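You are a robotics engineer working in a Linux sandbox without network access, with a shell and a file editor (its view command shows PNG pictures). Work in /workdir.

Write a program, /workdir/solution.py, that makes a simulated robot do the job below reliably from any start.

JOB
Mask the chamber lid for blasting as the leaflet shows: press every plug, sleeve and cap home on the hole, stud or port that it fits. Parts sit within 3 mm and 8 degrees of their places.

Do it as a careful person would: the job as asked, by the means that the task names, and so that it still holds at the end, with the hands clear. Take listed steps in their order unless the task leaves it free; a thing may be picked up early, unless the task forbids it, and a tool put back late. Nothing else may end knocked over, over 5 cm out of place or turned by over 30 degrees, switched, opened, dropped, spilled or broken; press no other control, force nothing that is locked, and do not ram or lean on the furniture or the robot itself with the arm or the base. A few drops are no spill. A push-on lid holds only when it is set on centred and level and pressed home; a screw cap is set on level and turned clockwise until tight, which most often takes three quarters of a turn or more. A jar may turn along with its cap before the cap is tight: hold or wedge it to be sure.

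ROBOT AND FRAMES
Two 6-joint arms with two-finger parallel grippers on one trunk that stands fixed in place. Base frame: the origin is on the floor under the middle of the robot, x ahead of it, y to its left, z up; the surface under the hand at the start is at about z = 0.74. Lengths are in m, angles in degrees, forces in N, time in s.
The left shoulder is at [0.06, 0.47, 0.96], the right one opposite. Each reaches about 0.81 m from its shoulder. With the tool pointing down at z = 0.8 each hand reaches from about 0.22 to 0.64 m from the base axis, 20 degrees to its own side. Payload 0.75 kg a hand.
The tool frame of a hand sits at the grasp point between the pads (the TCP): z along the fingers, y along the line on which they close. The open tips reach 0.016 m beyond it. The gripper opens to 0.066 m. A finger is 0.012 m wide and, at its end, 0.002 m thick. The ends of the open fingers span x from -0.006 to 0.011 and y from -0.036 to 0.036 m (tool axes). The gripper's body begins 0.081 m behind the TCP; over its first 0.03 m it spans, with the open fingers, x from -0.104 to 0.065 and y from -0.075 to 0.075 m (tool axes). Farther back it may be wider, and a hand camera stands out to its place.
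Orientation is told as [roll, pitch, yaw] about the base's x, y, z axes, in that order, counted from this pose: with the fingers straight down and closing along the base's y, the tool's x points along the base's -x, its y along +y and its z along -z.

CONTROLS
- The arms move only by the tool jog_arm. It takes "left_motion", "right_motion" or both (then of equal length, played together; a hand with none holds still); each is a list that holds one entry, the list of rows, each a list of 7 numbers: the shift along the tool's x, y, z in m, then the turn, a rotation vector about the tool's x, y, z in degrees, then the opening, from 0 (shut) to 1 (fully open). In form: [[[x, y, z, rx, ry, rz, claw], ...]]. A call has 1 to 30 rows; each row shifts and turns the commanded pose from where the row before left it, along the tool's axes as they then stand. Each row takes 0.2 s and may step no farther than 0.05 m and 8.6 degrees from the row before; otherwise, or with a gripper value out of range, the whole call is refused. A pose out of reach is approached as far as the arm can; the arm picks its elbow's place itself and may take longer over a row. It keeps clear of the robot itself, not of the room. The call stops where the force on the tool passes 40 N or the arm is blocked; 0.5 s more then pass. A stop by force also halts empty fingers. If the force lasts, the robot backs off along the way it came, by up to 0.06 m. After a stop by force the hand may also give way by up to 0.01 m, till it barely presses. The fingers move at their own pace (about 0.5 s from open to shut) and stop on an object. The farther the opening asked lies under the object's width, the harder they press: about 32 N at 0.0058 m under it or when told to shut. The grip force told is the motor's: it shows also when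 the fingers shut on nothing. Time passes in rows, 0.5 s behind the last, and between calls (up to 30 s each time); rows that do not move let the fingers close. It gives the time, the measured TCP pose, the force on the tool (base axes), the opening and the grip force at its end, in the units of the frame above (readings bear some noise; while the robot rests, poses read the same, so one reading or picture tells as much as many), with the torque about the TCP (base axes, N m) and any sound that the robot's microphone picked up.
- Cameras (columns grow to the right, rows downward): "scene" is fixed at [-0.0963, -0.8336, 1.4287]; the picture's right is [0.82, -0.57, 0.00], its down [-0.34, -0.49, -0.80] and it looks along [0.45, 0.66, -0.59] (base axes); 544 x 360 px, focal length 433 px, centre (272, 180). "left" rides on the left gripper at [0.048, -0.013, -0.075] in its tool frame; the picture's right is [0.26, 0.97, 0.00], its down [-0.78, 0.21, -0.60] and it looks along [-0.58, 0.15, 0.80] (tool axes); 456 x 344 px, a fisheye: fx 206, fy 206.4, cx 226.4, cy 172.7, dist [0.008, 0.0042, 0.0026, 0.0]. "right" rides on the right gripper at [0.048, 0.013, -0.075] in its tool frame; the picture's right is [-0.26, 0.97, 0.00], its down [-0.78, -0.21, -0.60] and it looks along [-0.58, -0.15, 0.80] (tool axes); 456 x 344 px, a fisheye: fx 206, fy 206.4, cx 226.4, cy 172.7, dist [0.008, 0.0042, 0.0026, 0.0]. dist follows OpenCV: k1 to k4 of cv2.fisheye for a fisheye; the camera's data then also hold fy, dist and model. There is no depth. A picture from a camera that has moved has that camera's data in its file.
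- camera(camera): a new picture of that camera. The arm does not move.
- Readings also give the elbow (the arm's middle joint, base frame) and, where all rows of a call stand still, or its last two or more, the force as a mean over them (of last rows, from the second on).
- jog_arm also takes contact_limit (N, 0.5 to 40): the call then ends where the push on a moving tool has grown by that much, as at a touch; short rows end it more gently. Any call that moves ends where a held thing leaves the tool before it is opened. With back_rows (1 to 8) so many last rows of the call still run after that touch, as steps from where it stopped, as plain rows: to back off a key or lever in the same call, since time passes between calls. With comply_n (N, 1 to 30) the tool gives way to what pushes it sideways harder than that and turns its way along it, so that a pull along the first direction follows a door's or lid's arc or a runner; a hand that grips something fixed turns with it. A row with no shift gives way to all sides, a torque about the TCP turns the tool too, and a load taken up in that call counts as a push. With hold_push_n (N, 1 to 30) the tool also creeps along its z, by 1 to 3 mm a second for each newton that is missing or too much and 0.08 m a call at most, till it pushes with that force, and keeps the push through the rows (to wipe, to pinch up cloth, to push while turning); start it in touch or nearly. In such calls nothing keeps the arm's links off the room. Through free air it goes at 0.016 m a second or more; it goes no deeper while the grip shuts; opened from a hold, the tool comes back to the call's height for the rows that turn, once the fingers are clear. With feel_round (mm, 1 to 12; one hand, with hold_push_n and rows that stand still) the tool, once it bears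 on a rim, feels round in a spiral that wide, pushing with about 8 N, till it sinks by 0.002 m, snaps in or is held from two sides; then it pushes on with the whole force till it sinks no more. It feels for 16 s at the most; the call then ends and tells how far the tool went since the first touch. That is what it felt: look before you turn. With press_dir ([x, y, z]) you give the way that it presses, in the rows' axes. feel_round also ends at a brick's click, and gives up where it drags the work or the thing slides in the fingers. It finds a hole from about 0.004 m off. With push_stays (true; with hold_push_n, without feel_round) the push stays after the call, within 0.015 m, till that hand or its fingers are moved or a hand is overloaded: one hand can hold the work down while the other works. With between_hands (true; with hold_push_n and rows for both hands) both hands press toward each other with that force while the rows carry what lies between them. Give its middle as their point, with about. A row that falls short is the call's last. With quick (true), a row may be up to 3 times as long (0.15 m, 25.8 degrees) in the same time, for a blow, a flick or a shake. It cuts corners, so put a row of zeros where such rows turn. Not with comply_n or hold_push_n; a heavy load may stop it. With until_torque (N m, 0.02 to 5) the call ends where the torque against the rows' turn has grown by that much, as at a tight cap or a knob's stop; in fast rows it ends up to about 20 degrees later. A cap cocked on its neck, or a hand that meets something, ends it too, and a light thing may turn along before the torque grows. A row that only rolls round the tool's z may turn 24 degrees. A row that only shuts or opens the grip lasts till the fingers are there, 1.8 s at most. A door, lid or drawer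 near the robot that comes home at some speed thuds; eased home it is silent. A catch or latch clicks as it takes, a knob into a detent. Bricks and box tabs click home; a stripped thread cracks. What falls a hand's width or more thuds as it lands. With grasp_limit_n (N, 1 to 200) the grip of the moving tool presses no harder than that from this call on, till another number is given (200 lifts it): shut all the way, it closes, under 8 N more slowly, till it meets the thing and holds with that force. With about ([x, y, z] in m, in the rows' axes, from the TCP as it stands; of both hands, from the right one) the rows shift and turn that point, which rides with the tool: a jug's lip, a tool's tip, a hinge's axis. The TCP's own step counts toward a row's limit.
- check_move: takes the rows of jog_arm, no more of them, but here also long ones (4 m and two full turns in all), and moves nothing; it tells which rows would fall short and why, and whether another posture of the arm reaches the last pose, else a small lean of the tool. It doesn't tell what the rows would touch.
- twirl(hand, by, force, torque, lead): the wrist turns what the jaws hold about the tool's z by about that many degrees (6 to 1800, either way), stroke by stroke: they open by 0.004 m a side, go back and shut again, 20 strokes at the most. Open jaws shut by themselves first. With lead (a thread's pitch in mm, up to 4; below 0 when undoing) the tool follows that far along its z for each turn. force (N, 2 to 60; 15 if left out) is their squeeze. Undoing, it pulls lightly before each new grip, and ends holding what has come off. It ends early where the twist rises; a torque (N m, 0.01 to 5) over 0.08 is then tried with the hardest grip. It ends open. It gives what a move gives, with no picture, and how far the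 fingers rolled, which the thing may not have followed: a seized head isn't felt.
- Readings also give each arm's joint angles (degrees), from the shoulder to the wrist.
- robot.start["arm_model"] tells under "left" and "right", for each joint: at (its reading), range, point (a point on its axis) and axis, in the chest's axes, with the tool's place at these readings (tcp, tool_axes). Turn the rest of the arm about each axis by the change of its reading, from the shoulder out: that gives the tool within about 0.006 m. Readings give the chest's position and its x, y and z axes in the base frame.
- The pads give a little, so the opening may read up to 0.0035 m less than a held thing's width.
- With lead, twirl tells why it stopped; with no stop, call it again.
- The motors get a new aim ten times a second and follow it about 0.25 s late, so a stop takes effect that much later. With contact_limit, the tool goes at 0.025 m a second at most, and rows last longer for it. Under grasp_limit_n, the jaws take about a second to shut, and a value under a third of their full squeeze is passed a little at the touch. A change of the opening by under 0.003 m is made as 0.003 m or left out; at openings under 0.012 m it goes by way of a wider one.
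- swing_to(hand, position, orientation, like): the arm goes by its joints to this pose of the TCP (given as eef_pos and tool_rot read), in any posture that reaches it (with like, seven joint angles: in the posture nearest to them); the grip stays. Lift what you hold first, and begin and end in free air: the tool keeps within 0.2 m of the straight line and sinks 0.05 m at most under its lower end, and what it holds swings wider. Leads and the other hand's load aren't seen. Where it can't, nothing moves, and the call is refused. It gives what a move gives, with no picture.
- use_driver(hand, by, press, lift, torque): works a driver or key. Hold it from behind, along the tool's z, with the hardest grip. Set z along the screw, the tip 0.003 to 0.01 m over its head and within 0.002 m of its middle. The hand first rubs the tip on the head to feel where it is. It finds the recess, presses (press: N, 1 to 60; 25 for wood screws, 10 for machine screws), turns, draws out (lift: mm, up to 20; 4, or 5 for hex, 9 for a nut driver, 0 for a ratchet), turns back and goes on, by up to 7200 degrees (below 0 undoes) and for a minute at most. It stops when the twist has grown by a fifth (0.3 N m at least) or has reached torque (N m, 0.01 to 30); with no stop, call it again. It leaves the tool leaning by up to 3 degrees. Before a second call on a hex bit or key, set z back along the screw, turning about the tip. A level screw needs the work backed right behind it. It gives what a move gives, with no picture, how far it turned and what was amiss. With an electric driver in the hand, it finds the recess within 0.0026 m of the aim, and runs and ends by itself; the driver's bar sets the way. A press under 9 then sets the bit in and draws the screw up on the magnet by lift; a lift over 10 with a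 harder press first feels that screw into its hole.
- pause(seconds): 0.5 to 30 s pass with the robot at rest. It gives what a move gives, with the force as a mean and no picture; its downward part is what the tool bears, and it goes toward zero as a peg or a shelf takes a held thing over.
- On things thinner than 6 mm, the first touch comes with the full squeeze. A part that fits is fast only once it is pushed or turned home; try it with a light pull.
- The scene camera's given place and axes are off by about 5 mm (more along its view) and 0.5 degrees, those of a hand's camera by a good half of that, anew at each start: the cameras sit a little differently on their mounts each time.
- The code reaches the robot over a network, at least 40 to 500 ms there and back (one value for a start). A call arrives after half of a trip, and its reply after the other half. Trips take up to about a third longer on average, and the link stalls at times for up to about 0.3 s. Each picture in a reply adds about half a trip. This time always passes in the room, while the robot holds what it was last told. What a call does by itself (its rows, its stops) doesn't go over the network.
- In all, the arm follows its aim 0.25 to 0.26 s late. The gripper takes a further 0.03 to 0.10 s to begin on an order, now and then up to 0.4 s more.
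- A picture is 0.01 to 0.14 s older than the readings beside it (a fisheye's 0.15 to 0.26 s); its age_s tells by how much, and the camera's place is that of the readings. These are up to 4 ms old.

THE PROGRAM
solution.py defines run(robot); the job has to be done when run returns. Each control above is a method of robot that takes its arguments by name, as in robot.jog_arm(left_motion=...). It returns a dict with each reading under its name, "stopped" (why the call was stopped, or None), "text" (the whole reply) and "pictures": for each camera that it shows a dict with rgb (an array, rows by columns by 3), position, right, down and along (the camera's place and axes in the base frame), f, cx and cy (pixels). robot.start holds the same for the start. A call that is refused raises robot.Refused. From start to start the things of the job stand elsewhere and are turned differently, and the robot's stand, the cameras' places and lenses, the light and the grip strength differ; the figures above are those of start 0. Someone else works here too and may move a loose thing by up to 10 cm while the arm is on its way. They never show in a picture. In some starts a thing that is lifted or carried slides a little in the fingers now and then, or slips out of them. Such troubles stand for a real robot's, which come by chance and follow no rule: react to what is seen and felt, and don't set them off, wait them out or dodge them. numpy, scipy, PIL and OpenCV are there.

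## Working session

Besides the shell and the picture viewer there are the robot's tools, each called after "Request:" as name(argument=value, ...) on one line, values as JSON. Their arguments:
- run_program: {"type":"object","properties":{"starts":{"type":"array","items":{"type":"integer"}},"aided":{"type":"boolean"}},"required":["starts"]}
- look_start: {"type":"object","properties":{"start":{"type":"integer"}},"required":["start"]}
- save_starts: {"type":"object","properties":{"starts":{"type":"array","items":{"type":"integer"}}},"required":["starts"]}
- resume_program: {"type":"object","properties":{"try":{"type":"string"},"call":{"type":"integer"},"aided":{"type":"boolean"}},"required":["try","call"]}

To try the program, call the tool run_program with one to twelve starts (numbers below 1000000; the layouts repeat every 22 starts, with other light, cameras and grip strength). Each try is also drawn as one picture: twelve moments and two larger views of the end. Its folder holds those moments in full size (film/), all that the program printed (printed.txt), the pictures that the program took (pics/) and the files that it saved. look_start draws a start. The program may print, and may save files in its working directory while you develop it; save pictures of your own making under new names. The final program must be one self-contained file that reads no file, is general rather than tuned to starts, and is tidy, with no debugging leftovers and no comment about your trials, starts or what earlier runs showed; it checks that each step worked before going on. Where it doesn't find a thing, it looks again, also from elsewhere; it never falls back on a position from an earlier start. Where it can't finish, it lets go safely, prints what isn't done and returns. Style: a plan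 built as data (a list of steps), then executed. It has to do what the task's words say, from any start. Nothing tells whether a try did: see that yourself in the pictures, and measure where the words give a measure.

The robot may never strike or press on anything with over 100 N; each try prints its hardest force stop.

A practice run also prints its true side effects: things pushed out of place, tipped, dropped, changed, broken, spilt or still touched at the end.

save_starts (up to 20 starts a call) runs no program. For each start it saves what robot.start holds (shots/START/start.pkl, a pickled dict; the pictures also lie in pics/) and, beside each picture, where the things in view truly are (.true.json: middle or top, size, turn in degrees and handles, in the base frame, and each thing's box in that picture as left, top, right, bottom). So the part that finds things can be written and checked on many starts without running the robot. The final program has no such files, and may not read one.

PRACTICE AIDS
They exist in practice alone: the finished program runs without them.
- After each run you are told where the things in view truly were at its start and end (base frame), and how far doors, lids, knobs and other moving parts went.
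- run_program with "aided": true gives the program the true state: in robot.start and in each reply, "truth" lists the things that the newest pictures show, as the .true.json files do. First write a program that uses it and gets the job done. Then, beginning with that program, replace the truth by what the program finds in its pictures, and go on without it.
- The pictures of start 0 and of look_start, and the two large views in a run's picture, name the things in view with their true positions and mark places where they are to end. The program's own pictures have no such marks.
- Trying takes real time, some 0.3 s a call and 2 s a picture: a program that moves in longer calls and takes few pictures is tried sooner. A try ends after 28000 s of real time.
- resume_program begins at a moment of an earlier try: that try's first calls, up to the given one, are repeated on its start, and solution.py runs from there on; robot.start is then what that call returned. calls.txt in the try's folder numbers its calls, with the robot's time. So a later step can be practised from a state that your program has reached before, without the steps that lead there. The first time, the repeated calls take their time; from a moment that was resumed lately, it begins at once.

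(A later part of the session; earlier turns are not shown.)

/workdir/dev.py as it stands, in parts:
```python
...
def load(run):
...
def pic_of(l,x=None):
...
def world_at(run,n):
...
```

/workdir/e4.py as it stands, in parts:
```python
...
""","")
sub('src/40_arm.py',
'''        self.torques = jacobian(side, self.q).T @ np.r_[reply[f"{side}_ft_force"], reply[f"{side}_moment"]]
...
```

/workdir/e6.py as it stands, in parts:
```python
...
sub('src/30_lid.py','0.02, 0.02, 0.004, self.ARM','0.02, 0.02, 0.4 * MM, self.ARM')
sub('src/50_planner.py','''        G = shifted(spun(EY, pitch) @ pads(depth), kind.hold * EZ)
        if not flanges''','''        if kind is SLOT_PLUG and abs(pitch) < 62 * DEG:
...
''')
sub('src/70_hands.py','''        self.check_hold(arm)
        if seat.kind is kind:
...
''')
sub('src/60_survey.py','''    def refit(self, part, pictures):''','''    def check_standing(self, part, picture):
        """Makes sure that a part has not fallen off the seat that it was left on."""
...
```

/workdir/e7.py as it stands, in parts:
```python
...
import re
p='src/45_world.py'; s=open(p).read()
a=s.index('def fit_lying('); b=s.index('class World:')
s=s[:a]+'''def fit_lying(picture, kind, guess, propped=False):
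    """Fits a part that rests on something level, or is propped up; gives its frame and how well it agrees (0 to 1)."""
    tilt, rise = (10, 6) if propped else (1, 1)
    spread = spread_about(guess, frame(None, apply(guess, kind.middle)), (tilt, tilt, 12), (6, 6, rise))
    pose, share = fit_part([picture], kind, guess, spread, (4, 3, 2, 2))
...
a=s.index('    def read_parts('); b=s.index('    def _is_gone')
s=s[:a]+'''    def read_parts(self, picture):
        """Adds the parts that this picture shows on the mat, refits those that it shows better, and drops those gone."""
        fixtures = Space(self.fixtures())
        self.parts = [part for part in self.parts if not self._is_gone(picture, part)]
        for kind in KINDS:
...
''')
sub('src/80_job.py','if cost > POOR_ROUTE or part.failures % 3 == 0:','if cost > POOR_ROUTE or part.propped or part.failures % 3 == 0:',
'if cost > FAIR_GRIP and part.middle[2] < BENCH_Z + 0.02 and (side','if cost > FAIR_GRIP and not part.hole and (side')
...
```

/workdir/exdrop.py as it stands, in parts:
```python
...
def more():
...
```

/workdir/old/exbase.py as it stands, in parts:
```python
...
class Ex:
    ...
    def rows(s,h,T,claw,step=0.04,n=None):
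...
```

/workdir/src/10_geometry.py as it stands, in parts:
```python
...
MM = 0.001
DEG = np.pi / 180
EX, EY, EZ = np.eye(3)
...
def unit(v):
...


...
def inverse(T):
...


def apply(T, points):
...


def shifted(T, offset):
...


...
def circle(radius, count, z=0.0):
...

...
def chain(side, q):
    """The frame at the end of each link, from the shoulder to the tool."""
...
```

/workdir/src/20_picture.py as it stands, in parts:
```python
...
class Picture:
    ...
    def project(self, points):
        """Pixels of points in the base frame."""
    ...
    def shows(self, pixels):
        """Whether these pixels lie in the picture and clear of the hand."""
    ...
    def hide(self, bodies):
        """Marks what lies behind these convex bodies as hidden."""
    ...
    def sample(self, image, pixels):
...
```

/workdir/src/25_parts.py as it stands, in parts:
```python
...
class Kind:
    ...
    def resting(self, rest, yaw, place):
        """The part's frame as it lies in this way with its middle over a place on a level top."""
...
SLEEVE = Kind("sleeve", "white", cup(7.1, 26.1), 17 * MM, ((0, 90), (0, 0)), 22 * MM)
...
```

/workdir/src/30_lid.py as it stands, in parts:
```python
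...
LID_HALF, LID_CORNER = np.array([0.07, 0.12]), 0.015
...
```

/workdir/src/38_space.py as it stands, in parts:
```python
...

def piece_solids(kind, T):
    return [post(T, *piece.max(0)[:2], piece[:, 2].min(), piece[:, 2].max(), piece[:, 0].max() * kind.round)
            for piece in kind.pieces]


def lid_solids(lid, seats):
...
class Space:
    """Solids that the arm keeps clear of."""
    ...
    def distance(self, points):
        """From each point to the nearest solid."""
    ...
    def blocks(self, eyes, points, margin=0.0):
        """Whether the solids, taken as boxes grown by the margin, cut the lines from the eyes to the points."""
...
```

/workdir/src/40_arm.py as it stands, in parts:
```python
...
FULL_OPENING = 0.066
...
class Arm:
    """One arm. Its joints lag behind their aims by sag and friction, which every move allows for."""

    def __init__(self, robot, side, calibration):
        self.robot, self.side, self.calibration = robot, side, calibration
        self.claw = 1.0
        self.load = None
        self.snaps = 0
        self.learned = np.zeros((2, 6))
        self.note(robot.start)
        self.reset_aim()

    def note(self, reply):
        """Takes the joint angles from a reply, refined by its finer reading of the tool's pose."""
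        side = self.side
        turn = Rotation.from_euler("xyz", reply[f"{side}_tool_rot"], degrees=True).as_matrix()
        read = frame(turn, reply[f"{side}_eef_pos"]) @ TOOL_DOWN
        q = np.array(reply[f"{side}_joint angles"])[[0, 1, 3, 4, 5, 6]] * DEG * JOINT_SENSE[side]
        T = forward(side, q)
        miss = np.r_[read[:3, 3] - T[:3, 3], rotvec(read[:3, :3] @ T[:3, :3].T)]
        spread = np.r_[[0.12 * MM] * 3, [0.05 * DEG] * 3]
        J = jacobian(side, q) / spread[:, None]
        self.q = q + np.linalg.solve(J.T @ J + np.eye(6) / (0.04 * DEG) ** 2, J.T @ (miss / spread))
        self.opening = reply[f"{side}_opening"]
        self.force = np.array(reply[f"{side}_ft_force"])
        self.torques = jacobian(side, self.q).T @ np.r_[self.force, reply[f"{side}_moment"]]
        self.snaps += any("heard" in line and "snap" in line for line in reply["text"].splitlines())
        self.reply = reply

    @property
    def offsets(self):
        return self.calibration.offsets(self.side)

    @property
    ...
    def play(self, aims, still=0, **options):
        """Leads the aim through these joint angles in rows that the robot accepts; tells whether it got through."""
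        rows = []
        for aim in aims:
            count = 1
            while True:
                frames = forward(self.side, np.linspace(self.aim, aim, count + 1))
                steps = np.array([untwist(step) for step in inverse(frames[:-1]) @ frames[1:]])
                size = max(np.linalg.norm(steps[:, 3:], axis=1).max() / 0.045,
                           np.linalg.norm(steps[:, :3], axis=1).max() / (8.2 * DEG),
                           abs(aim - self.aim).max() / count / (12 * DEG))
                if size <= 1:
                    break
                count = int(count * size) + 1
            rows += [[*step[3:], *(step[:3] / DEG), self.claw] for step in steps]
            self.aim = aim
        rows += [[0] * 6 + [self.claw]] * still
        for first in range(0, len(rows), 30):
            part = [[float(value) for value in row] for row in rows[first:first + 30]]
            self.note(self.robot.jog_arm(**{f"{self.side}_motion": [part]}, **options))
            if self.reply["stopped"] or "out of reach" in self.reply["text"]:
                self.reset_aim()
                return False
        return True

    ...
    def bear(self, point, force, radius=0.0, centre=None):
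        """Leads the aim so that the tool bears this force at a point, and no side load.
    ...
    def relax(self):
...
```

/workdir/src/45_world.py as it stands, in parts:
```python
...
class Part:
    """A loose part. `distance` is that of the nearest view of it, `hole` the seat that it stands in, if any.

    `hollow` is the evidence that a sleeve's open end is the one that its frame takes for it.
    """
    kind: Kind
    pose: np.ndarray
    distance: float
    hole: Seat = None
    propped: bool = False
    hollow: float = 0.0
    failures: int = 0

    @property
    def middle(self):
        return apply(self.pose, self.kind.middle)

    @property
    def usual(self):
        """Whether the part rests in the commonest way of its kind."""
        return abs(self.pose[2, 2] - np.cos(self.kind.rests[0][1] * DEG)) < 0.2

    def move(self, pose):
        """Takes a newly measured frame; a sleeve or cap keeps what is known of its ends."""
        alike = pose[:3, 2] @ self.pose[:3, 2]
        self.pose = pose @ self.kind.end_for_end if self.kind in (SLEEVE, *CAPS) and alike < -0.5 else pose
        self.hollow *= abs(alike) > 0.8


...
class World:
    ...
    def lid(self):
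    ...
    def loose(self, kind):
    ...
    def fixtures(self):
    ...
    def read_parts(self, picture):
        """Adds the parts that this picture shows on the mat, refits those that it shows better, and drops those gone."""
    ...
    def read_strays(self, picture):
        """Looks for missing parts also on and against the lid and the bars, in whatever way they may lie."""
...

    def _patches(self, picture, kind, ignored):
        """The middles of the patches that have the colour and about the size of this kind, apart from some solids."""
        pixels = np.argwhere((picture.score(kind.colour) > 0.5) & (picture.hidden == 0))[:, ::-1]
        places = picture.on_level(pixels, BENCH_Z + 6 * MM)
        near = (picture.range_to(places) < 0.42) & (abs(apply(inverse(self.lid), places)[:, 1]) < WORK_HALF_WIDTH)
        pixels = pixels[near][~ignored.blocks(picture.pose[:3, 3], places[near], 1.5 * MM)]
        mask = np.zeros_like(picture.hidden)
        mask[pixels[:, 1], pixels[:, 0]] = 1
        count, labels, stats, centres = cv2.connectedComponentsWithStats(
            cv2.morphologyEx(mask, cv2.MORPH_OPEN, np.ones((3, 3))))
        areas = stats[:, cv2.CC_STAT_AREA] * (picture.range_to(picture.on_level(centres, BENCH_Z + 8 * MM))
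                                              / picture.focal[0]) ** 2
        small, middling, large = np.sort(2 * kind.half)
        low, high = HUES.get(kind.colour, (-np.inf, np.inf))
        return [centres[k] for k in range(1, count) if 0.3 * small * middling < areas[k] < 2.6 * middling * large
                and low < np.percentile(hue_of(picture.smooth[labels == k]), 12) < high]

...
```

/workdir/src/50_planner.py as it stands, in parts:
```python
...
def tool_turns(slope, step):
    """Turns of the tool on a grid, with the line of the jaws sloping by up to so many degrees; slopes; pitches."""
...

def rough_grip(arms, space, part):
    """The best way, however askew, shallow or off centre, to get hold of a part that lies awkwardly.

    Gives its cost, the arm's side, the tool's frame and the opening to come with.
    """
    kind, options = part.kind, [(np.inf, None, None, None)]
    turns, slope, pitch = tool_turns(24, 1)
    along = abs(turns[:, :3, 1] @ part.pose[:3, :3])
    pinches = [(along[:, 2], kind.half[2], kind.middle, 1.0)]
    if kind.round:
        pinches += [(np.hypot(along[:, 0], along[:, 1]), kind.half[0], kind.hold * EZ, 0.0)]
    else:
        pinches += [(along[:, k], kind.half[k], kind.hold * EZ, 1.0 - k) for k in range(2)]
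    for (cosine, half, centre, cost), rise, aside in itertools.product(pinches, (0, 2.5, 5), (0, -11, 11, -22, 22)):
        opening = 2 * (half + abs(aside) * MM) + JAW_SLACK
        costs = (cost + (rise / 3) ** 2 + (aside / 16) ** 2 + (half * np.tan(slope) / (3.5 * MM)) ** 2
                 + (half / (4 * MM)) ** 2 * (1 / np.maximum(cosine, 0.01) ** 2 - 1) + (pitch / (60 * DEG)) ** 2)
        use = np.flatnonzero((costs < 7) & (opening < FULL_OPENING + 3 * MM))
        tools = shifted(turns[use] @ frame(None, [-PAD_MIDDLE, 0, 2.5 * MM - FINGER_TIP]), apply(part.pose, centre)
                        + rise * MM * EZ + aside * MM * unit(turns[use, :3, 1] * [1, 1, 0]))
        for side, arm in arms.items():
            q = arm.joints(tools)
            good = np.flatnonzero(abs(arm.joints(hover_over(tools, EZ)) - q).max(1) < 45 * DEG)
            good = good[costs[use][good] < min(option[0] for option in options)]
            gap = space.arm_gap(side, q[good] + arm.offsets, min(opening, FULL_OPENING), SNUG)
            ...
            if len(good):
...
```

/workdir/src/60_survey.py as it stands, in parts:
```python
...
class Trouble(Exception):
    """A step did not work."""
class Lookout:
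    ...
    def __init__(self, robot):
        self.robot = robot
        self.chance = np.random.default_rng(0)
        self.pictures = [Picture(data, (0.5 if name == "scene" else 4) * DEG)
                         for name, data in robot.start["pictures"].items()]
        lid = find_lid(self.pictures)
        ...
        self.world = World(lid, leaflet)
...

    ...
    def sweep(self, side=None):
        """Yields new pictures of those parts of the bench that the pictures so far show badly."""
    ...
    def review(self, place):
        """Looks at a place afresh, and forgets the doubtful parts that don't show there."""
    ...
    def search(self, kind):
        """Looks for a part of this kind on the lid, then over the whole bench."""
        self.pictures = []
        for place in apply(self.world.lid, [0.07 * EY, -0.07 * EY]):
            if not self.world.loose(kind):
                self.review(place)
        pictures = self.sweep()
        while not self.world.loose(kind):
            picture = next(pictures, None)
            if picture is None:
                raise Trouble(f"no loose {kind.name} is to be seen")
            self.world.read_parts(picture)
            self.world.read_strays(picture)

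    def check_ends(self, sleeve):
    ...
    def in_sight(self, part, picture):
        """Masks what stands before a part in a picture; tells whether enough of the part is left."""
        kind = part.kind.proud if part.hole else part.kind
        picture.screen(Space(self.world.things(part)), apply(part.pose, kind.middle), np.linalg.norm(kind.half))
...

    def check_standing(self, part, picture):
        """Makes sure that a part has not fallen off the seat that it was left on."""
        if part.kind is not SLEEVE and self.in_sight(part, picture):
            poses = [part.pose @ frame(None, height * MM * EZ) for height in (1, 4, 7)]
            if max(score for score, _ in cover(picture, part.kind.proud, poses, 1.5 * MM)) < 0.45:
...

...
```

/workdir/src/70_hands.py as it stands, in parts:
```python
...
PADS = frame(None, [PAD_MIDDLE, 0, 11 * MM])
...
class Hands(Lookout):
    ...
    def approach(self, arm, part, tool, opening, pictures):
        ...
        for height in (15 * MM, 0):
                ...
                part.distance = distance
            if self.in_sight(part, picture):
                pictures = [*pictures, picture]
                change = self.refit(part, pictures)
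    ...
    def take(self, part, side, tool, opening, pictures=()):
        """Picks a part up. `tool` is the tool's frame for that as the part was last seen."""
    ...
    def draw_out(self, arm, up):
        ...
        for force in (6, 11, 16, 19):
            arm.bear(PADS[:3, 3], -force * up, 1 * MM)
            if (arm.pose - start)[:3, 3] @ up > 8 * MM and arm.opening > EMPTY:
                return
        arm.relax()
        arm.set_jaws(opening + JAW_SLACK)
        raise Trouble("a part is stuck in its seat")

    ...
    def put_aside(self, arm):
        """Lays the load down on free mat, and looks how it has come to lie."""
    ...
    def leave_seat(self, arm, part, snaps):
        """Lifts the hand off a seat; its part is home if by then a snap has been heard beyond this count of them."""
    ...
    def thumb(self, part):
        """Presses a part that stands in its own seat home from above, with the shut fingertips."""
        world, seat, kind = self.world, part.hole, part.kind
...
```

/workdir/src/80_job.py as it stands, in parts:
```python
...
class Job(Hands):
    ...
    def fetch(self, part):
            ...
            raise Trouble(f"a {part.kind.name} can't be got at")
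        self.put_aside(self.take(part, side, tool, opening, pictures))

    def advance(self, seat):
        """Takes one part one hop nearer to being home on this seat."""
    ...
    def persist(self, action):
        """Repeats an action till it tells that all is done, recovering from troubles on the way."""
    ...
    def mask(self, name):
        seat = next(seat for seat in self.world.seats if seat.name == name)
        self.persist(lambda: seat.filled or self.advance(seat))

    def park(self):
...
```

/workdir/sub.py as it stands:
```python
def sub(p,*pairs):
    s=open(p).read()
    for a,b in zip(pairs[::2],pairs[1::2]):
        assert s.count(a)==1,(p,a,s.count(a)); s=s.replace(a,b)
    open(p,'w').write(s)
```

View /workdir/tmp/a.png

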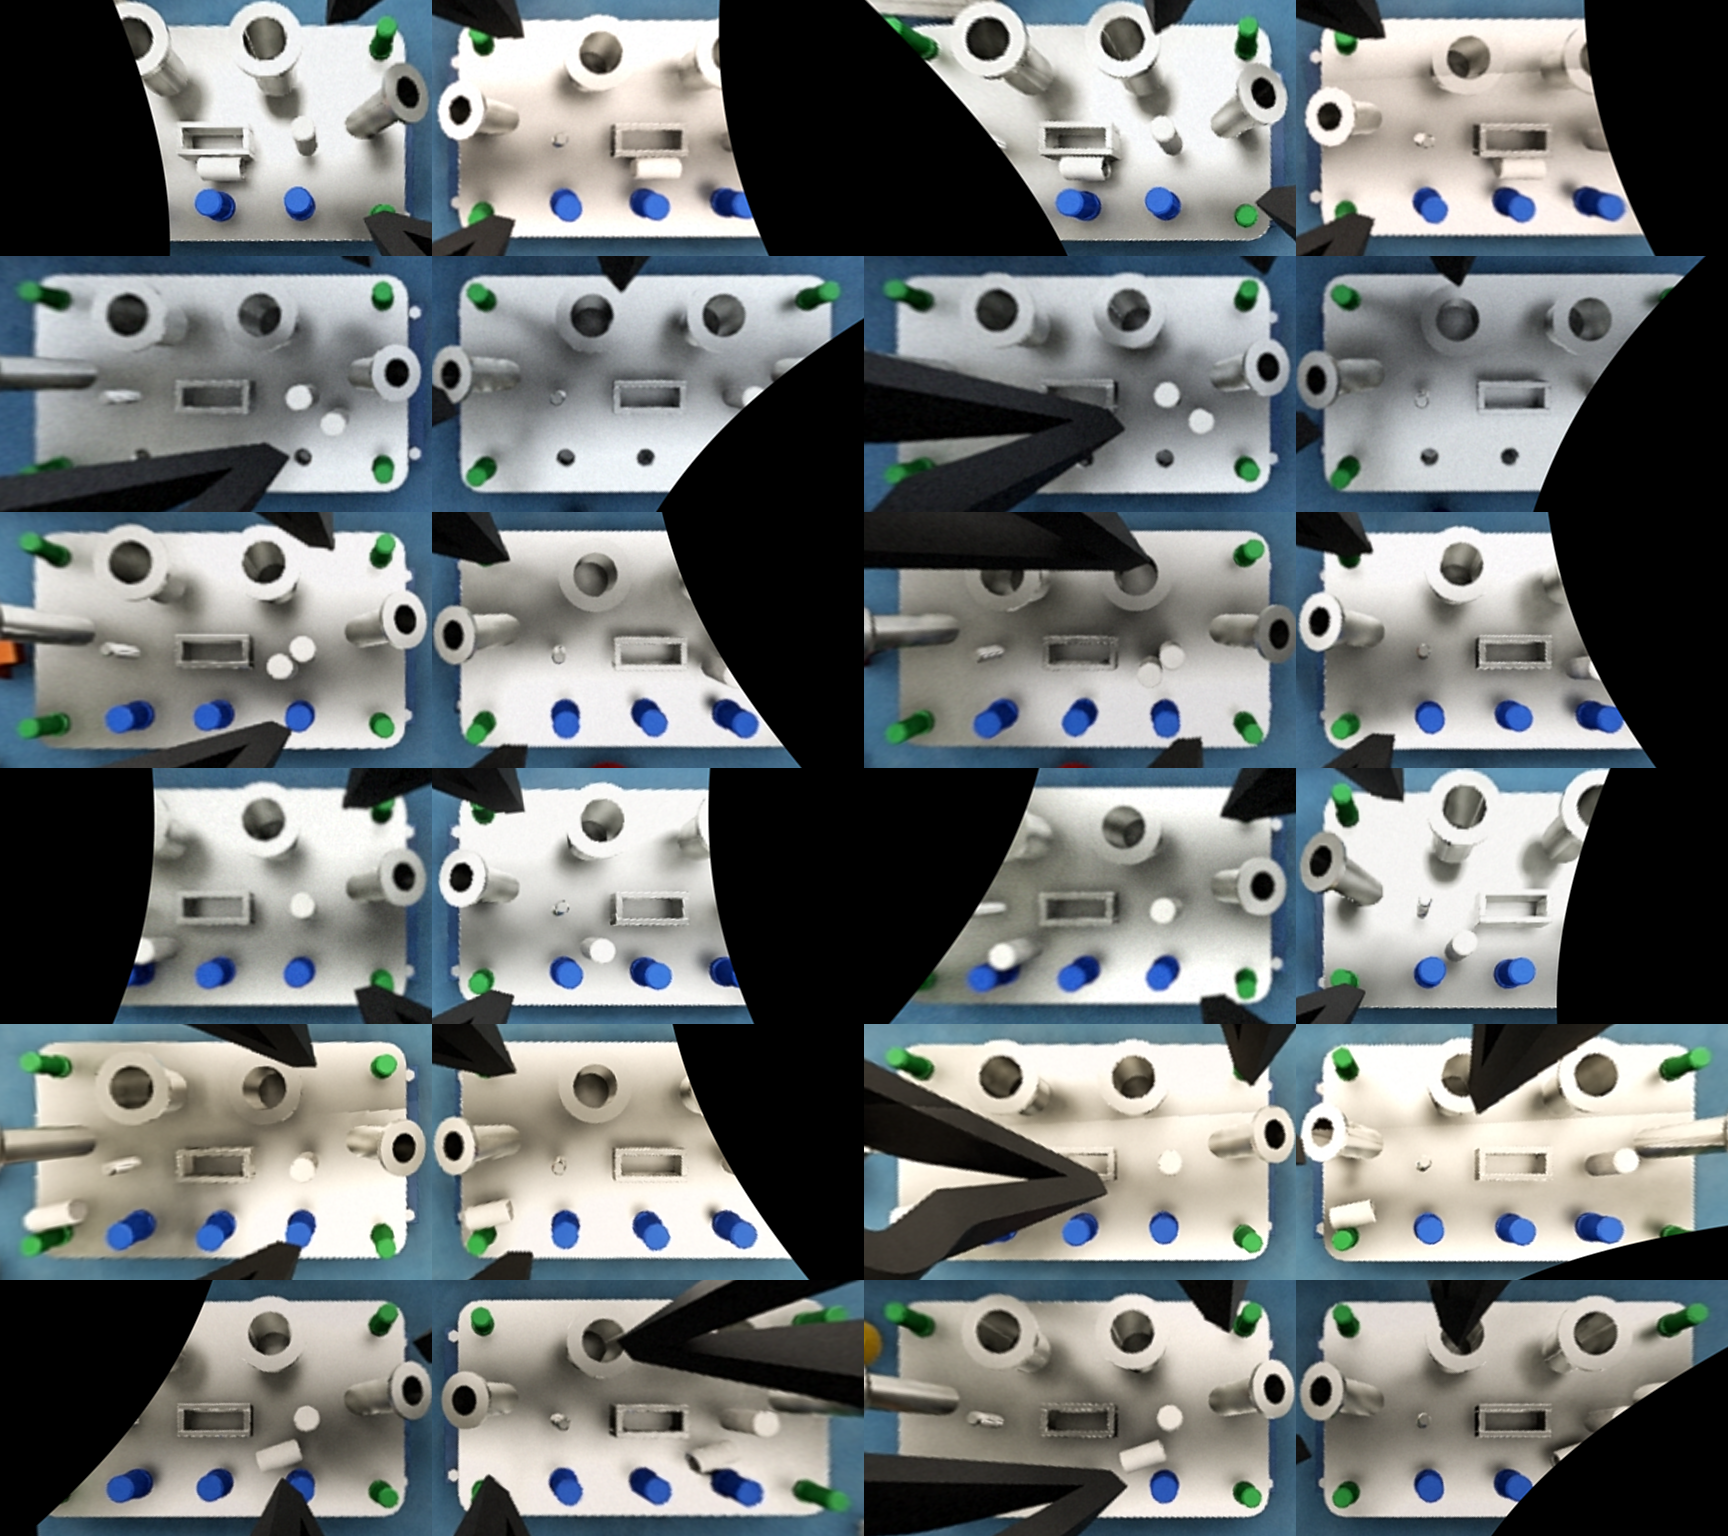

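```bash
cd /workdir && sed -n 110,175p src/20_picture.py; cat > t48.py <<'E'
from dev import *
def sleeve_on_lid(pictures, lid, fixtures):
    found = []
    flat = np.moveaxis(np.mgrid[-85:86, -135:136, 0:1], 0, -1)[:, :, 0] * MM
    radius, _, length = SLEEVE.half * [1, 1, 2]
    for rest, level, turns in zip(SLEEVE.rests, (radius, length), (range(0, 180, 10), (0,))):
        grid = apply(lid, flat + level * EZ)
        slopes, counts = 0, 1.0
        for picture in pictures:
            pixels, eye = picture.project(grid), picture.pose[:3, 3]
            seen = picture.shows(pixels) * ~fixtures.blocks(eye, grid + 0.3*level*0*(grid - eye), -1 * MM) * unit(eye - grid)[..., 2] ** 8
            light = cv2.GaussianBlur(picture.sample(picture.smooth.max(2), pixels), (0, 0), 0.7)
            slope = np.array(np.gradient(light))
            slopes, counts = slopes + seen * slope / np.sqrt((slope ** 2).sum(0) + 6 ** 2), counts + seen
        slopes = (slopes / counts).astype(np.float32)
        for turn in turns:
            pose = SLEEVE.resting(rest, turn * DEG, np.zeros(3))
            shape = np.zeros((41, 41), np.uint8)
            corners = 16 * (apply(pose, SLEEVE.points)[:, 1::-1] / MM * .95 + 20)
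            cv2.fillConvexPoly(shape, cv2.convexHull(corners.astype(np.int32)), 1, shift=4)
            edge = np.array(np.gradient(cv2.GaussianBlur(shape.astype(np.float32), (0, 0), 0.5)))
            scores = sum(cv2.filter2D(a, -1, b) for a, b in zip(slopes, edge)) / np.hypot(*edge).sum()
            scores *= fixtures.distance(apply(lid, flat + apply(pose, SLEEVE.middle))) > 4 * MM
            k = np.unravel_index(scores.argmax(), scores.shape); s2=scores.copy(); 
            found.append((scores[k], rest, turn, flat[k][:2]/MM, scores))
    return found
for s,(n,ls) in pickle.load(open('tmp/sleeves.pkl','rb')).items():
    w=world_at(f'runs/029_start{s}',n); pics=[pic_of(l,w.calibration.x) for l in ls]; t=time.time()
    for sub_ in (pics,pics[:2],pics[2:]):
        F=sleeve_on_lid(sub_,w.lid,Space(lid_solids(w.lid,w.seats)[2:])); b=max(F,key=lambda f:f[0]); M=np.max([f[4] for f in F],0)
        X,Y=np.mgrid[-85:86,-135:136]; M[np.hypot(X-b[3][0],Y-b[3][1])<18]=0; k=np.unravel_index(M.argmax(),M.shape)
        print(s,'%.2f'%b[0],b[1:4],'second %.2f'%M.max(),X[k],Y[k],'%.1fs'%(time.time()-t))
E
python t48.py
```

```text
        grey = np.clip((bottom / (top + 1) - 0.55) / 0.15, 0, 1)
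        return ((1 - blue) * grey - blue).astype(np.float32), lit.astype(np.float32)


def mosaic(pictures, grid):
    """The paleness at these points, from the pictures that show them best; 0 where none does."""
    total, weights = 0, 0.15 / 0.04 ** 2
    for picture in pictures:
        pixels = picture.project(grid)
        pale, lit = (picture.sample(image, pixels) for image in picture.paleness)
        weight = lit * picture.shows(pixels) / (0.002 + picture.range_to(grid) * picture.doubt) ** 2
        total, weights = total + weight * pale, weights + weight
    return (total / weights).astype(np.float32)


def spot(pictures, marks, middle, half, turns, cell=0.004):
    """Searches part of the bench for a pale thing; gives its frame on the bench and a score of up to 2.

    `marks` are rows (x, y, height, weight) in the thing's frame: pale where the weight is positive, else mat.
    """
    reach = int(np.hypot(*marks[:, :2].T).max() / cell) + 2
    axes = [m + cell * np.arange(-int(h / cell) - reach, int(h / cell) + reach + 1) for m, h in zip(middle, half)]
    grid = np.stack([*np.meshgrid(*axes, indexing="ij"), np.full((len(axes[0]), len(axes[1])), BENCH_Z)], -1)
    views = {height: mosaic(pictures, grid + height * EZ) for height in np.unique(marks[:, 2])}
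    found = []
    for turn in turns:
        cells = np.round(apply(spun(EZ, turn), marks[:, :3])[:, :2] / cell).astype(int) + reach
        score = 0
        for height, view in views.items():
            kernel, level = np.zeros((2 * reach + 1, 2 * reach + 1), np.float32), marks[:, 2] == height
            np.add.at(kernel, tuple(cells[level].T), marks[level, 3])
            score = score + cv2.matchTemplate(view, kernel, cv2.TM_CCORR)
        at = np.array(np.unravel_index(score.argmax(), score.shape))
        found.append((frame(rot(turn * EZ), grid[tuple(at + reach)]), float(score.max())))
    return max(found, key=lambda item: item[1])


def plate_marks(half, height, border):
    """Marks for a pale plate of this half size with mat all round it."""
    axes = [np.arange(-h - border, h + border, 0.002) + 0.001 for h in half]
    flat = np.stack(np.meshgrid(*axes), -1).reshape(-1, 2)
    gap = (abs(flat) - half).max(1)
    plate, round_it = gap < 0, gap > 0.003
    return np.c_[flat, np.full(len(flat), height), plate / plate.sum() - round_it / round_it.sum()]


def find_edges(picture, image, pixels, normals, reach, least):
    """Looks along each normal for the steepest fall of `image`; gives the offsets and which are sound."""
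    steps = np.arange(-reach - 1.5, reach + 1.51, 0.5)
    line = (pixels[:, None] + steps[None, :, None] * normals[:, None]).astype(np.float32)
    profile = cv2.remap(image, line[..., 0], line[..., 1], cv2.INTER_CUBIC)
    fall, steps = profile[:, :-4] - profile[:, 4:], steps[2:-2]
    best = 1 + (fall * np.exp(-0.5 * (steps / reach) ** 2))[:, 1:-1].argmax(1)
    before, peak, after = (fall[np.arange(len(best)), best + k] for k in (-1, 0, 1))
    offsets = steps[best] + 0.5 * np.clip(0.5 * (before - after) / np.minimum(before - 2 * peak + after, -1e-6), -1, 1)
    sound = (peak > least) & (peak >= before) & (peak >= after)
    return offsets, sound & picture.shows(pixels + offsets[:, None] * normals)


def edge_slopes(picture, T, points, normals):
    """How far each point's pixel moves along its normal for a small twist of the frame T (in the camera's)."""
    base = picture.pixel(apply(T, points))
    return np.stack([((picture.pixel(apply(T @ twist(1e-5 * e), points)) - base) * normals).sum(1) / 1e-5
                     for e in np.eye(6)], 1)
221 0.27 ((0, 0), 0, array([ -43., -111.])) second 0.25 -59 -72 7.2s
221 0.25 ((0, 0), 0, array([ -43., -111.])) second 0.24 -26 3 13.0s
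221 0.23 ((0, 90), 40, array([ -39., -113.])) second 0.23 39 -114 18.8s
223 0.53 ((0, 0), 0, array([-22.,  75.])) second 0.33 60 -83 4.9s
223 0.36 ((0, 0), 0, array([-22.,  75.])) second 0.24 -34 112 8.8s
223 0.45 ((0, 0), 0, array([-23.,  75.])) second 0.27 60 -79 12.7s
225 0.39 ((0, 0), 0, array([-18.,  43.])) second 0.26 -60 84 6.9s
225 0.43 ((0, 0), 0, array([-18.,  43.])) second 0.24 -60 83 12.1s
225 0.25 ((0, 0), 0, array([-56., -63.])) second 0.21 60 85 17.8s
227 0.45 ((0, 0), 0, array([-33., -34.])) second 0.29 34 110 7.3s
227 0.39 ((0, 0), 0, array([-33., -34.])) second 0.25 -60 72 13.2s
227 0.27 ((0, 0), 0, array([-34., -34.])) second 0.21 -33 -110 19.3s
232 0.47 ((0, 90), 80, array([ -39., -101.])) second 0.27 -60 21 6.9s
232 0.28 ((0, 90), 80, array([ -39., -101.])) second 0.24 60 84 12.6s
232 0.39 ((0, 90), 80, array([ -39., -100.])) second 0.27 -17 -107 18.2s
236 0.49 ((0, 90), 80, array([-30.,  39.])) second 0.33 -60 73 6.8s
236 0.36 ((0, 90), 80, array([-30.,  39.])) second 0.26 -55 66 12.2s
236 0.38 ((0, 90), 80, array([-30.,  39.])) second 0.24 -56 -64 17.5s
```

```bash
cd /workdir && grep -n "def circle" -A5 src/10_geometry.py; cat > t48.py <<'E'
from dev import *
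def corners_of(solid):
    T, half, corner = solid
    rim = np.sign(circle(1, 14)) * (half - corner) + circle(corner, 14)
    return apply(T, np.vstack([rim + half * EZ, rim - half * EZ]))
def sleeve_on_lid(pictures, lid, fixtures, K=5, P=4, C=1.0):
    found = []
    flat = np.moveaxis(np.mgrid[-80:81, -130:131, 0:1], 0, -1)[:, :, 0] * MM
    free = (fixtures.distance(apply(lid, flat + 7*MM*EZ)) > 4 * MM) & (abs(flat[...,:2]) < LID_HALF-2*MM).all(-1)
    for rest, level, turns in zip(SLEEVE.rests, (8*MM, 26*MM), (range(0, 180, 10), (0,))):
        grid = apply(lid, flat + level * EZ)
        slopes, counts = 0, C
        for picture in pictures:
            pixels = picture.project(grid)
            rgb = picture.sample(picture.smooth, pixels)
            grey = cv2.erode((picture.shows(pixels) & (rgb.min(2) > 0.65 * rgb.max(2))).astype(np.uint8), np.ones((5, 5)))
            seen = grey * unit(picture.pose[:3, 3] - grid)[..., 2] ** P
            slope = np.array(np.gradient(cv2.GaussianBlur(rgb.mean(2), (0, 0), 0.7)))
            slopes, counts = slopes + seen * slope / np.sqrt((slope ** 2).sum(0) + K ** 2), counts + seen
        slopes = (slopes / counts).astype(np.float32)
        for turn in turns:
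            pose = SLEEVE.resting(rest, turn * DEG, np.zeros(3))
            shape = np.zeros((41, 41), np.uint8)
            corners = 16 * (apply(pose, SLEEVE.points)[:, 1::-1] / MM * .95 + 20)
            cv2.fillConvexPoly(shape, cv2.convexHull(corners.astype(np.int32)), 1, shift=4)
            edge = np.array(np.gradient(cv2.GaussianBlur(shape.astype(np.float32), (0, 0), 0.5)))
            scores = free * sum(cv2.filter2D(a, -1, b) for a, b in zip(slopes, edge)) / np.hypot(*edge).sum()
            k = np.unravel_index(scores.argmax(), scores.shape)
            found.append((scores[k], rest, turn, flat[k][:2]/MM, scores))
    return found
for s,(n,ls) in pickle.load(open('tmp/sleeves.pkl','rb')).items():
    w=world_at(f'runs/029_start{s}',n); pics=[pic_of(l,w.calibration.x) for l in ls]; t=time.time(); so=lid_solids(w.lid,w.seats)[2:]
    for p in pics: p.hide([corners_of((T,h-2*MM,max(c-2*MM,0))) for T,h,c in so])
    for sub_,K in ((pics,3),(pics,6),(pics[:2],3),(pics[2:],3)):
        F=sleeve_on_lid(sub_,w.lid,Space(so),K); b=max(F,key=lambda f:f[0]); M=np.max([f[4] for f in F],0)
        X,Y=np.mgrid[-80:81,-130:131]; M[np.hypot(X-b[3][0],Y-b[3][1])<18]=0; k=np.unravel_index(M.argmax(),M.shape)
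        print(s,K,'%.2f'%b[0],b[1:4],'second %.2f'%M.max(),X[k],Y[k],'%.1fs'%(time.time()-t))
E
python t48.py
```

```text
85:def circle(radius, count, z=0.0):
86-    a = np.arange(count) * 2 * np.pi / count
87-    return np.stack([radius * np.cos(a), radius * np.sin(a), np.full(count, z)], 1)
88-
89-
90-# ---------------------------------------------------------------- arm kinematics
221 3 0.31 ((0, 90), 90, array([-23.,  41.])) second 0.29 -23 3 0.5s
221 6 0.28 ((0, 90), 90, array([-23.,   3.])) second 0.24 -23 41 1.0s
221 3 0.27 ((0, 90), 90, array([-24.,   3.])) second 0.24 -24 40 1.4s
221 3 0.25 ((0, 90), 100, array([-24.,  45.])) second 0.22 -19 83 1.7s
223 3 0.58 ((0, 0), 0, array([-22.,  75.])) second 0.35 58 -79 0.3s
223 6 0.54 ((0, 0), 0, array([-22.,  75.])) second 0.29 58 -79 0.7s
223 3 0.41 ((0, 0), 0, array([-22.,  75.])) second 0.27 -58 -55 1.0s
223 3 0.47 ((0, 0), 0, array([-23.,  75.])) second 0.28 58 -75 1.4s
225 3 0.39 ((0, 0), 0, array([-17.,  42.])) second 0.25 58 -70 0.5s
225 6 0.38 ((0, 0), 0, array([-18.,  42.])) second 0.21 58 -71 0.9s
225 3 0.45 ((0, 0), 0, array([-18.,  43.])) second 0.26 58 -69 1.3s
225 3 0.23 ((0, 90), 90, array([58., 75.])) second 0.22 -58 -25 1.6s
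227 3 0.51 ((0, 0), 0, array([-33., -34.])) second 0.30 -59 26 0.5s
227 6 0.49 ((0, 0), 0, array([-33., -34.])) second 0.25 -59 26 0.9s
227 3 0.44 ((0, 0), 0, array([-33., -34.])) second 0.31 -59 28 1.3s
227 3 0.34 ((0, 0), 0, array([-34., -34.])) second 0.26 -30 -6 1.7s
232 3 0.42 ((0, 90), 80, array([ -39., -101.])) second 0.30 -58 27 0.4s
232 6 0.40 ((0, 90), 80, array([ -39., -101.])) second 0.25 60 -68 0.9s
232 3 0.28 ((0, 90), 70, array([ -40., -101.])) second 0.27 59 0 1.4s
232 3 0.34 ((0, 90), 80, array([ -39., -100.])) second 0.29 -58 28 1.8s
236 3 0.50 ((0, 90), 80, array([-30.,  39.])) second 0.36 -59 80 0.4s
236 6 0.47 ((0, 90), 80, array([-30.,  39.])) second 0.29 -59 80 0.9s
236 3 0.36 ((0, 90), 80, array([-30.,  39.])) second 0.29 -58 80 1.3s
236 3 0.41 ((0, 90), 80, array([-30.,  39.])) second 0.26 -59 -73 1.7s
```

```bash
cd /workdir && python - <<'E'
from sub import sub
sub('src/38_space.py','''def piece_solids(kind, T):''','''def corners_of(T, half, corner):
    """Points whose convex hull is this solid."""
    rim = np.sign(circle(1, 14) + [1e-6, 1e-6, 0]) * (half - corner) + circle(corner, 14)
    return apply(T, np.vstack([rim + half * EZ, rim - half * EZ]))


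def piece_solids(kind, T):''')
sub('src/20_picture.py','''def spot(pictures, marks,''','''def grey_edges(pictures, grid):
    """Where, along each axis of a level grid, these pictures agree on a step from darker grey to lighter (up to 1)."""
    total, weights = 0, 1.0
    for picture in pictures:
        pixels = picture.project(grid)
        rgb = picture.sample(picture.smooth, pixels)
        grey = picture.shows(pixels) & (rgb.min(2) > 0.65 * rgb.max(2))
        weight = cv2.erode(grey.astype(np.uint8), np.ones((5, 5))) * unit(picture.pose[:3, 3] - grid)[..., 2] ** 4
        fine, coarse = (cv2.GaussianBlur(grey * rgb.mean(2), (0, 0), blur)
                        / (cv2.GaussianBlur(1.0 * grey, (0, 0), blur) + 1e-3) for blur in (0.7, 5))
        slopes = np.array(np.gradient(fine - coarse))
        total, weights = total + weight * slopes / np.hypot(np.hypot(*slopes), 6), weights + weight
    return (total / weights).astype(np.float32)


def spot(pictures, marks,''')
sub('src/45_world.py','''    def _patches(self, picture, kind, ignored):''','''    def read_sleeve_on_lid(self, pictures):
        """Looks for a sleeve that has fallen on the lid, where only its outline tells it from the pale metal."""
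        solids, options = lid_solids(self.lid, self.seats)[2:], []
        for picture in pictures:
            picture.hide([corners_of(T, half - 2 * MM, max(corner - 2 * MM, 0)) for T, half, corner in solids])
        flat = np.moveaxis(np.mgrid[-80:81, -130:131, 0:1], 0, -1)[:, :, 0] * MM
        free = Space(solids).distance(apply(self.lid, flat + 7 * MM * EZ)) > 4 * MM
        free &= (abs(flat[..., :2]) < LID_HALF).all(2)
        for rest, height, turns in zip(SLEEVE.rests, (8 * MM, 26 * MM), (range(0, 180, 10), (0,))):
            edges = grey_edges(pictures, apply(self.lid, flat + height * EZ))
            for turn in turns:
                pose, shape = SLEEVE.resting(rest, turn * DEG, np.zeros(3)), np.zeros((41, 41), np.float32)
                corners = 16 * (20 + 0.95 * apply(pose, SLEEVE.points)[:, 1::-1] / MM)
                cv2.fillConvexPoly(shape, cv2.convexHull(corners.astype(np.int32)), 1, shift=4)
                rim = np.gradient(shape)
                scores = free * sum(cv2.filter2D(a, -1, b) for a, b in zip(edges, rim)) / np.hypot(*rim).sum()
                options.append((scores.max(), self.lid @ shifted(pose, flat.reshape(-1, 3)[scores.argmax()])))
        score, pose = max(options, key=lambda option: option[0])
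        if score > 0.2:
            self.parts.append(Part(SLEEVE, pose, 0.2))

    def _patches(self, picture, kind, ignored):''')
sub('src/60_survey.py','''        """Looks for a part of this kind on the lid, then over the whole bench."""
        self.pictures = []
        for place in apply(self.world.lid, [0.07 * EY, -0.07 * EY]):
            if not self.world.loose(kind):
                self.review(place)
        pictures = self.sweep()
        while not self.world.loose(kind):
            picture = next(pictures, None)
            if picture is None:
                raise Trouble(f"no loose {kind.name} is to be seen")
            self.world.read_parts(picture)
            self.world.read_strays(picture)
''','''        """Looks for a part of this kind on the lid and over the whole bench."""
        world, self.pictures = self.world, []
        places = apply(world.lid, [0.07 * EY, -0.07 * EY])
        for picture in filter(None, itertools.chain(map(self.view_from_above, places), self.sweep())):
            world.read_parts(picture)
            world.read_strays(picture)
            if world.loose(kind):
                return
        if kind is SLEEVE:
            world.read_sleeve_on_lid(list(filter(None, map(self.view_from_above, np.linspace(*places, 8)))))
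        if not world.loose(kind):
            self.vain_searches += 1
            raise Trouble(f"no loose {kind.name} is to be seen")
''','''        """Masks what stands before a part in a picture; tells whether enough of the part is left."""
''','''        """Masks what stands before a part in a picture; tells whether enough of the part stands out in it."""
        if part.kind is SLEEVE and part.middle[2] > self.world.lid[2, 3]:
            return False
''','''        if part.kind is not SLEEVE and self.in_sight(part, picture):
            poses''','''        if self.in_sight(part, picture):
            poses''','''        self.chance = np.random.default_rng(0)
''','''        self.chance = np.random.default_rng(0)
        self.vain_searches = 0
''')
E
cat > t48.py <<'E'
from dev import *
import builtins
for s,(n,ls) in pickle.load(open('tmp/sleeves.pkl','rb')).items():
    w=world_at(f'runs/029_start{s}',n); pics=[pic_of(l,w.calibration.x) for l in ls]; t=time.time()
    def max(*a,**k):
        r=builtins.max(*a,**k)
        if 'key' in k: print(s,[(round(float(o[0]),2),np.round(apply(inverse(w.lid)@o[1],SLEEVE.middle)/MM).tolist()) for o in [r]+sorted([o for o in a[0] if np.linalg.norm(apply(o[1],SLEEVE.middle)-apply(r[1],SLEEVE.middle))>.018],key=lambda o:-o[0])[:1]])
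        return r
    w.read_sleeve_on_lid(pics)
E
python t48.py
```

```text
(no output)
```

```bash
cd /workdir && sed -i 's/^    w.read_sleeve_on_lid(pics)/    import dev; dev.max=max; w.read_sleeve_on_lid(pics)/' t48.py && python t48.py
```

```text
221 [(0.23, [-23.0, 6.0, 7.0]), (0.21, [-28.0, -28.0, 13.0])]
223 [(0.52, [-23.0, 75.0, 13.0]), (0.25, [-59.0, 59.0, 7.0])]
225 [(0.38, [-18.0, 43.0, 13.0]), (0.16, [-2.0, 50.0, 7.0])]
227 [(0.47, [-33.0, -34.0, 13.0]), (0.21, [-30.0, -6.0, 7.0])]
232 [(0.36, [-39.0, -101.0, 7.0]), (0.25, [-19.0, -104.0, 7.0])]
236 [(0.42, [-30.0, 39.0, 7.0]), (0.21, [-6.0, 36.0, 7.0])]
```

```bash
cd /workdir && python - <<'E'
from sub import sub
sub('src/40_arm.py','''        self.snaps = 0
        self.learned''','''        self.snaps = 0
        self.pops = []
        self.learned''','''        self.snaps += any("heard" in line and "snap" in line for line in reply["text"].splitlines())
        self.reply = reply
''','''        self.reply = reply
        self.snaps += self.heard("snap")

    def heard(self, sound):
        return any("heard" in line and sound in line for line in self.reply["text"].splitlines())
''','''            part = [[float(value) for value in row] for row in rows[first:first + 30]]
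            self.note(self.robot.jog_arm(**{f"{self.side}_motion": [part]}, **options))
''','''            part, before = [[float(value) for value in row] for row in rows[first:first + 30]], self.pose
            self.note(self.robot.jog_arm(**{f"{self.side}_motion": [part]}, **options))
            if self.heard("pop"):
                self.pops.append(min(before[:3, 3], self.pose[:3, 3], key=lambda place: place[2]))
''','''    """One arm. Its joints lag behind their aims by sag and friction, which every move allows for."""''',
'''    """One arm. Its joints lag behind their aims by sag and friction, which every move allows for.

    `snaps` counts the parts heard going home; `pops` lists where the hand was when one was heard coming loose.
    """''')
sub('src/70_hands.py','''            arm.bear(PADS[:3, 3], -force * up, 1 * MM)
''','''            arm.bear(PADS[:3, 3], -force * up, 1 * MM)
            arm.pops.clear()
''','''        """Presses a part that stands in its own seat home from above, with the shut fingertips."""''',
'''        """Presses a part that stands in its own seat home with the shut fingertips; gives how proud it is left."""''',
'''        arm.relax()
        self.leave_seat(arm, part, snaps)
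''','''        proud = apply(inverse(top) @ arm.pose, point)[2]
        arm.relax()
        self.leave_seat(arm, part, snaps)
        return proud
''')
sub('src/50_planner.py','''def rough_grip(arms, space, part):
    """The best way, however askew, shallow or off centre, to get hold of a part that lies awkwardly.

    Gives its cost, the arm's side, the tool's frame and the opening to come with.
    """
    kind, options = part.kind, [(np.inf, None, None, None)]
    turns, slope, pitch = tool_turns(24, 1)
''','''def rough_grip(arms, space, part):
    """The best way, however askew, shallow or off centre, to get hold of a part that lies awkwardly.

    Ways like those tried before cost more. Gives the cost, the arm's side, the tool's frame and the opening.
    """
    kind, options = part.kind, [(np.inf, None, None, None)]
    turns, slope, pitch = tool_turns(24, 1)
    staleness = sum(1.5 * (turns[:, :3, 1] @ tool[:3, 1]) ** 8 * (turns[:, :3, 2] @ tool[:3, 2]) ** 2
                    for tool in part.tried)
''','''                 + (half / (4 * MM)) ** 2 * (1 / np.maximum(cosine, 0.01) ** 2 - 1) + (pitch / (60 * DEG)) ** 2)
        use = np.flatnonzero((costs < 7) & (opening < FULL_OPENING + 3 * MM))
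''','''                 + (half / (4 * MM)) ** 2 * (1 / np.maximum(cosine, 0.01) ** 2 - 1) + (pitch / (60 * DEG)) ** 2)
        use = np.flatnonzero((costs < 7) & (opening < FULL_OPENING + 3 * MM))
        costs += staleness
''')
sub('src/45_world.py','''    `hollow` is the evidence that a sleeve's open end is the one that its frame takes for it.
''','''    `hollow` is the evidence that a sleeve's open end is the one that its frame takes for it;
    `tried` are the tool's frames in which it could not be got hold of.
''','''    failures: int = 0
''','''    failures: int = 0
    tried: tuple = ()
''')
sub('src/80_job.py','''        self.put_aside(self.take(part, side, tool, opening, pictures))
''','''        part.tried += (tool,)
        arm = self.take(part, side, tool, opening, pictures)
        part.tried = ()
        self.put_aside(arm)
''','''        self.persist(lambda: seat.filled or self.advance(seat))
''','''        self.vain_searches = 0
        self.persist(lambda: seat.filled or self.vain_searches > 1 or self.advance(seat))
        self.persist(self.press_loosened)

    def press_loosened(self):
        """Where something was heard coming loose, presses the nearest parts in turn till one proves to be it."""
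        world = self.world
        for arm in self.arms.values():
            while arm.pops:
                place = apply(inverse(world.lid), arm.pops.pop())
                seats = sorted((seat for seat in world.seats if seat.filled),
                               key=lambda seat: Space(piece_solids(seat.kind, seat.home)).distance(place))
                for seat in seats[:4]:
                    part, seat.filled = Part(seat.kind, world.lid @ seat.home, 0.0, seat), False
                    world.parts.append(part)
                    if abs(self.thumb(part) + MM) > 4 * MM or seat.filled:
                        break
                    world.parts.remove(part)
                    seat.filled = True
        return True
''')
E
grep -h "press .*top" runs/028_*/say.txt runs/029_*/say.txt | awk '{print}' | python -c "
import sys,re,numpy as np
S=[];N=[]
for l in sys.stdin:
    v=[float(x) for x in re.findall(r'-?[\d.]+',l.split('top')[1])]
    (N if 'NO SNAP' in l else S).append(v)
S=np.array(S); print(len(S),np.percentile(S[:,2],[0,2,10,50,90,98,100]),np.percentile(S[:,5],[0,10,50,90,100])); print(N)"
```

```text
Traceback (most recent call last):
  File "<string>", line 7, in <module>
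    S=np.array(S); print(len(S),np.percentile(S[:,2],[0,2,10,50,90,98,100]),np.percentile(S[:,5],[0,10,50,90,100])); print(N)
ValueError: setting an array element with a sequence. The requested array has an inhomogeneous shape after 1 dimensions. The detected shape was (119,) + inhomogeneous part.
```

```bash
cd /workdir && cat > t49.py <<'E'
import sys,re,numpy as np
S=[];N=[]
for f in sys.argv[1:]:
  for l in open(f):
    if not re.match(r'\s+press \d+ (NO )?SNAP top',l): continue
    v=[float(x) for x in re.findall(r'-?[\d.]+',l.split('top')[1])]
    (N if 'NO SNAP' in l else S).append(v)
for A in(S,N):
    A=np.array(A); print(len(A),'z',np.percentile(A[:,2],[0,2,10,50,90,98,100]).round(1),'F',np.percentile(A[:,5],[0,10,50,90,100]))
E
python t49.py runs/028_*/say.txt runs/029_*/say.txt; grep -h "standing" runs/029_*/say.txt | awk '{print $3,$4,$5}' | tr -d '[],' | awk '{m=$1>$2?$1:$2; m=m>$3?m:$3; print m}' | sort -n | head -8 | tr '\n' ' '; echo; for f in runs/029_*/say.txt; do awk '/== slot/{f=1} /== left up/{f=0} f' $f | grep -E "enter|press" | cut -c1-90; done
```

```text
117 z [-16.8  -0.7   0.4   1.2   2.    2.5   3. ] F [-1.  13.6 19.  24.  27. ]
147 z [-18.  -14.3   1.6   4.2   5.7   6.8   7.5] F [ 1.  8. 10. 12. 32.]
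0.56 0.76 0.77 0.81 0.82 0.83 0.83 0.83 
  enter 839 True [-0.3, 0.3, 6.5] tilt 1 F [-3, -2, 6]
  press 843 NO SNAP [-0.5, -0.1, 4.4] tilt 2 F [1, 1, 13]
  press 853 NO SNAP top [2.4, 1.8, 5.4] F [1, 2, 9]
  press 856 SNAP top [1.7, 0.0, 1.5] F [1, 3, 22]
  enter 1075 True [0.8, 0.2, 6.5] tilt 1 F [-3, -3, 1]
  press 1079 NO SNAP [1.0, 0.2, 5.9] tilt 2 F [-6, -4, 9]
  !! TROUBLE 1082 thumb the slot can't be pressed on
  !! TROUBLE 1082 thumb the slot can't be pressed on
  !! TROUBLE 1086 thumb the slot can't be pressed on
  !! TROUBLE 1086 thumb the slot can't be pressed on
  enter 1132 True [0.7, 0.2, 6.0] tilt 1 F [0, 1, 6]
  press 1136 NO SNAP [0.5, 0.3, 5.0] tilt 1 F [-1, -1, 10]
  !! TROUBLE 1139 thumb the slot can't be pressed on
  !! TROUBLE 1140 thumb the slot can't be pressed on
  !! TROUBLE 1157 thumb the slot can't be pressed on
  !! TROUBLE 1158 thumb the slot can't be pressed on
  enter 806 True [0.7, -0.3, 8.5] tilt 2 F [-12, 13, -9]
  press 810 NO SNAP [0.8, 0.2, 7.1] tilt 4 F [-2, 2, 10]
  press 823 NO SNAP top [-1.4, 3.5, 5.4] F [3, -1, 10]
  press 825 SNAP top [-0.8, 2.4, 1.3] F [1, 0, 16]
  enter 809 True [0.8, 0.1, 6.7] tilt 0 F [2, 0, 3]
  press 813 NO SNAP [0.9, 0.1, 6.1] tilt 0 F [-1, 0, 10]
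  press 822 NO SNAP top [-1.9, -2.0, 6.4] F [0, 0, 10]
  press 824 SNAP top [0.4, -0.7, 0.4] F [0, 2, 18]
  enter 713 True [-0.0, 0.3, 7.9] tilt 2 F [-2, -1, 7]
  press 717 NO SNAP [-0.1, 0.2, 7.1] tilt 2 F [-1, 0, 10]
  press 727 NO SNAP top [0.8, 1.1, 5.4] F [-1, -1, 8]
  press 730 SNAP top [-0.2, 0.2, 1.0] F [-1, 3, 20]
```

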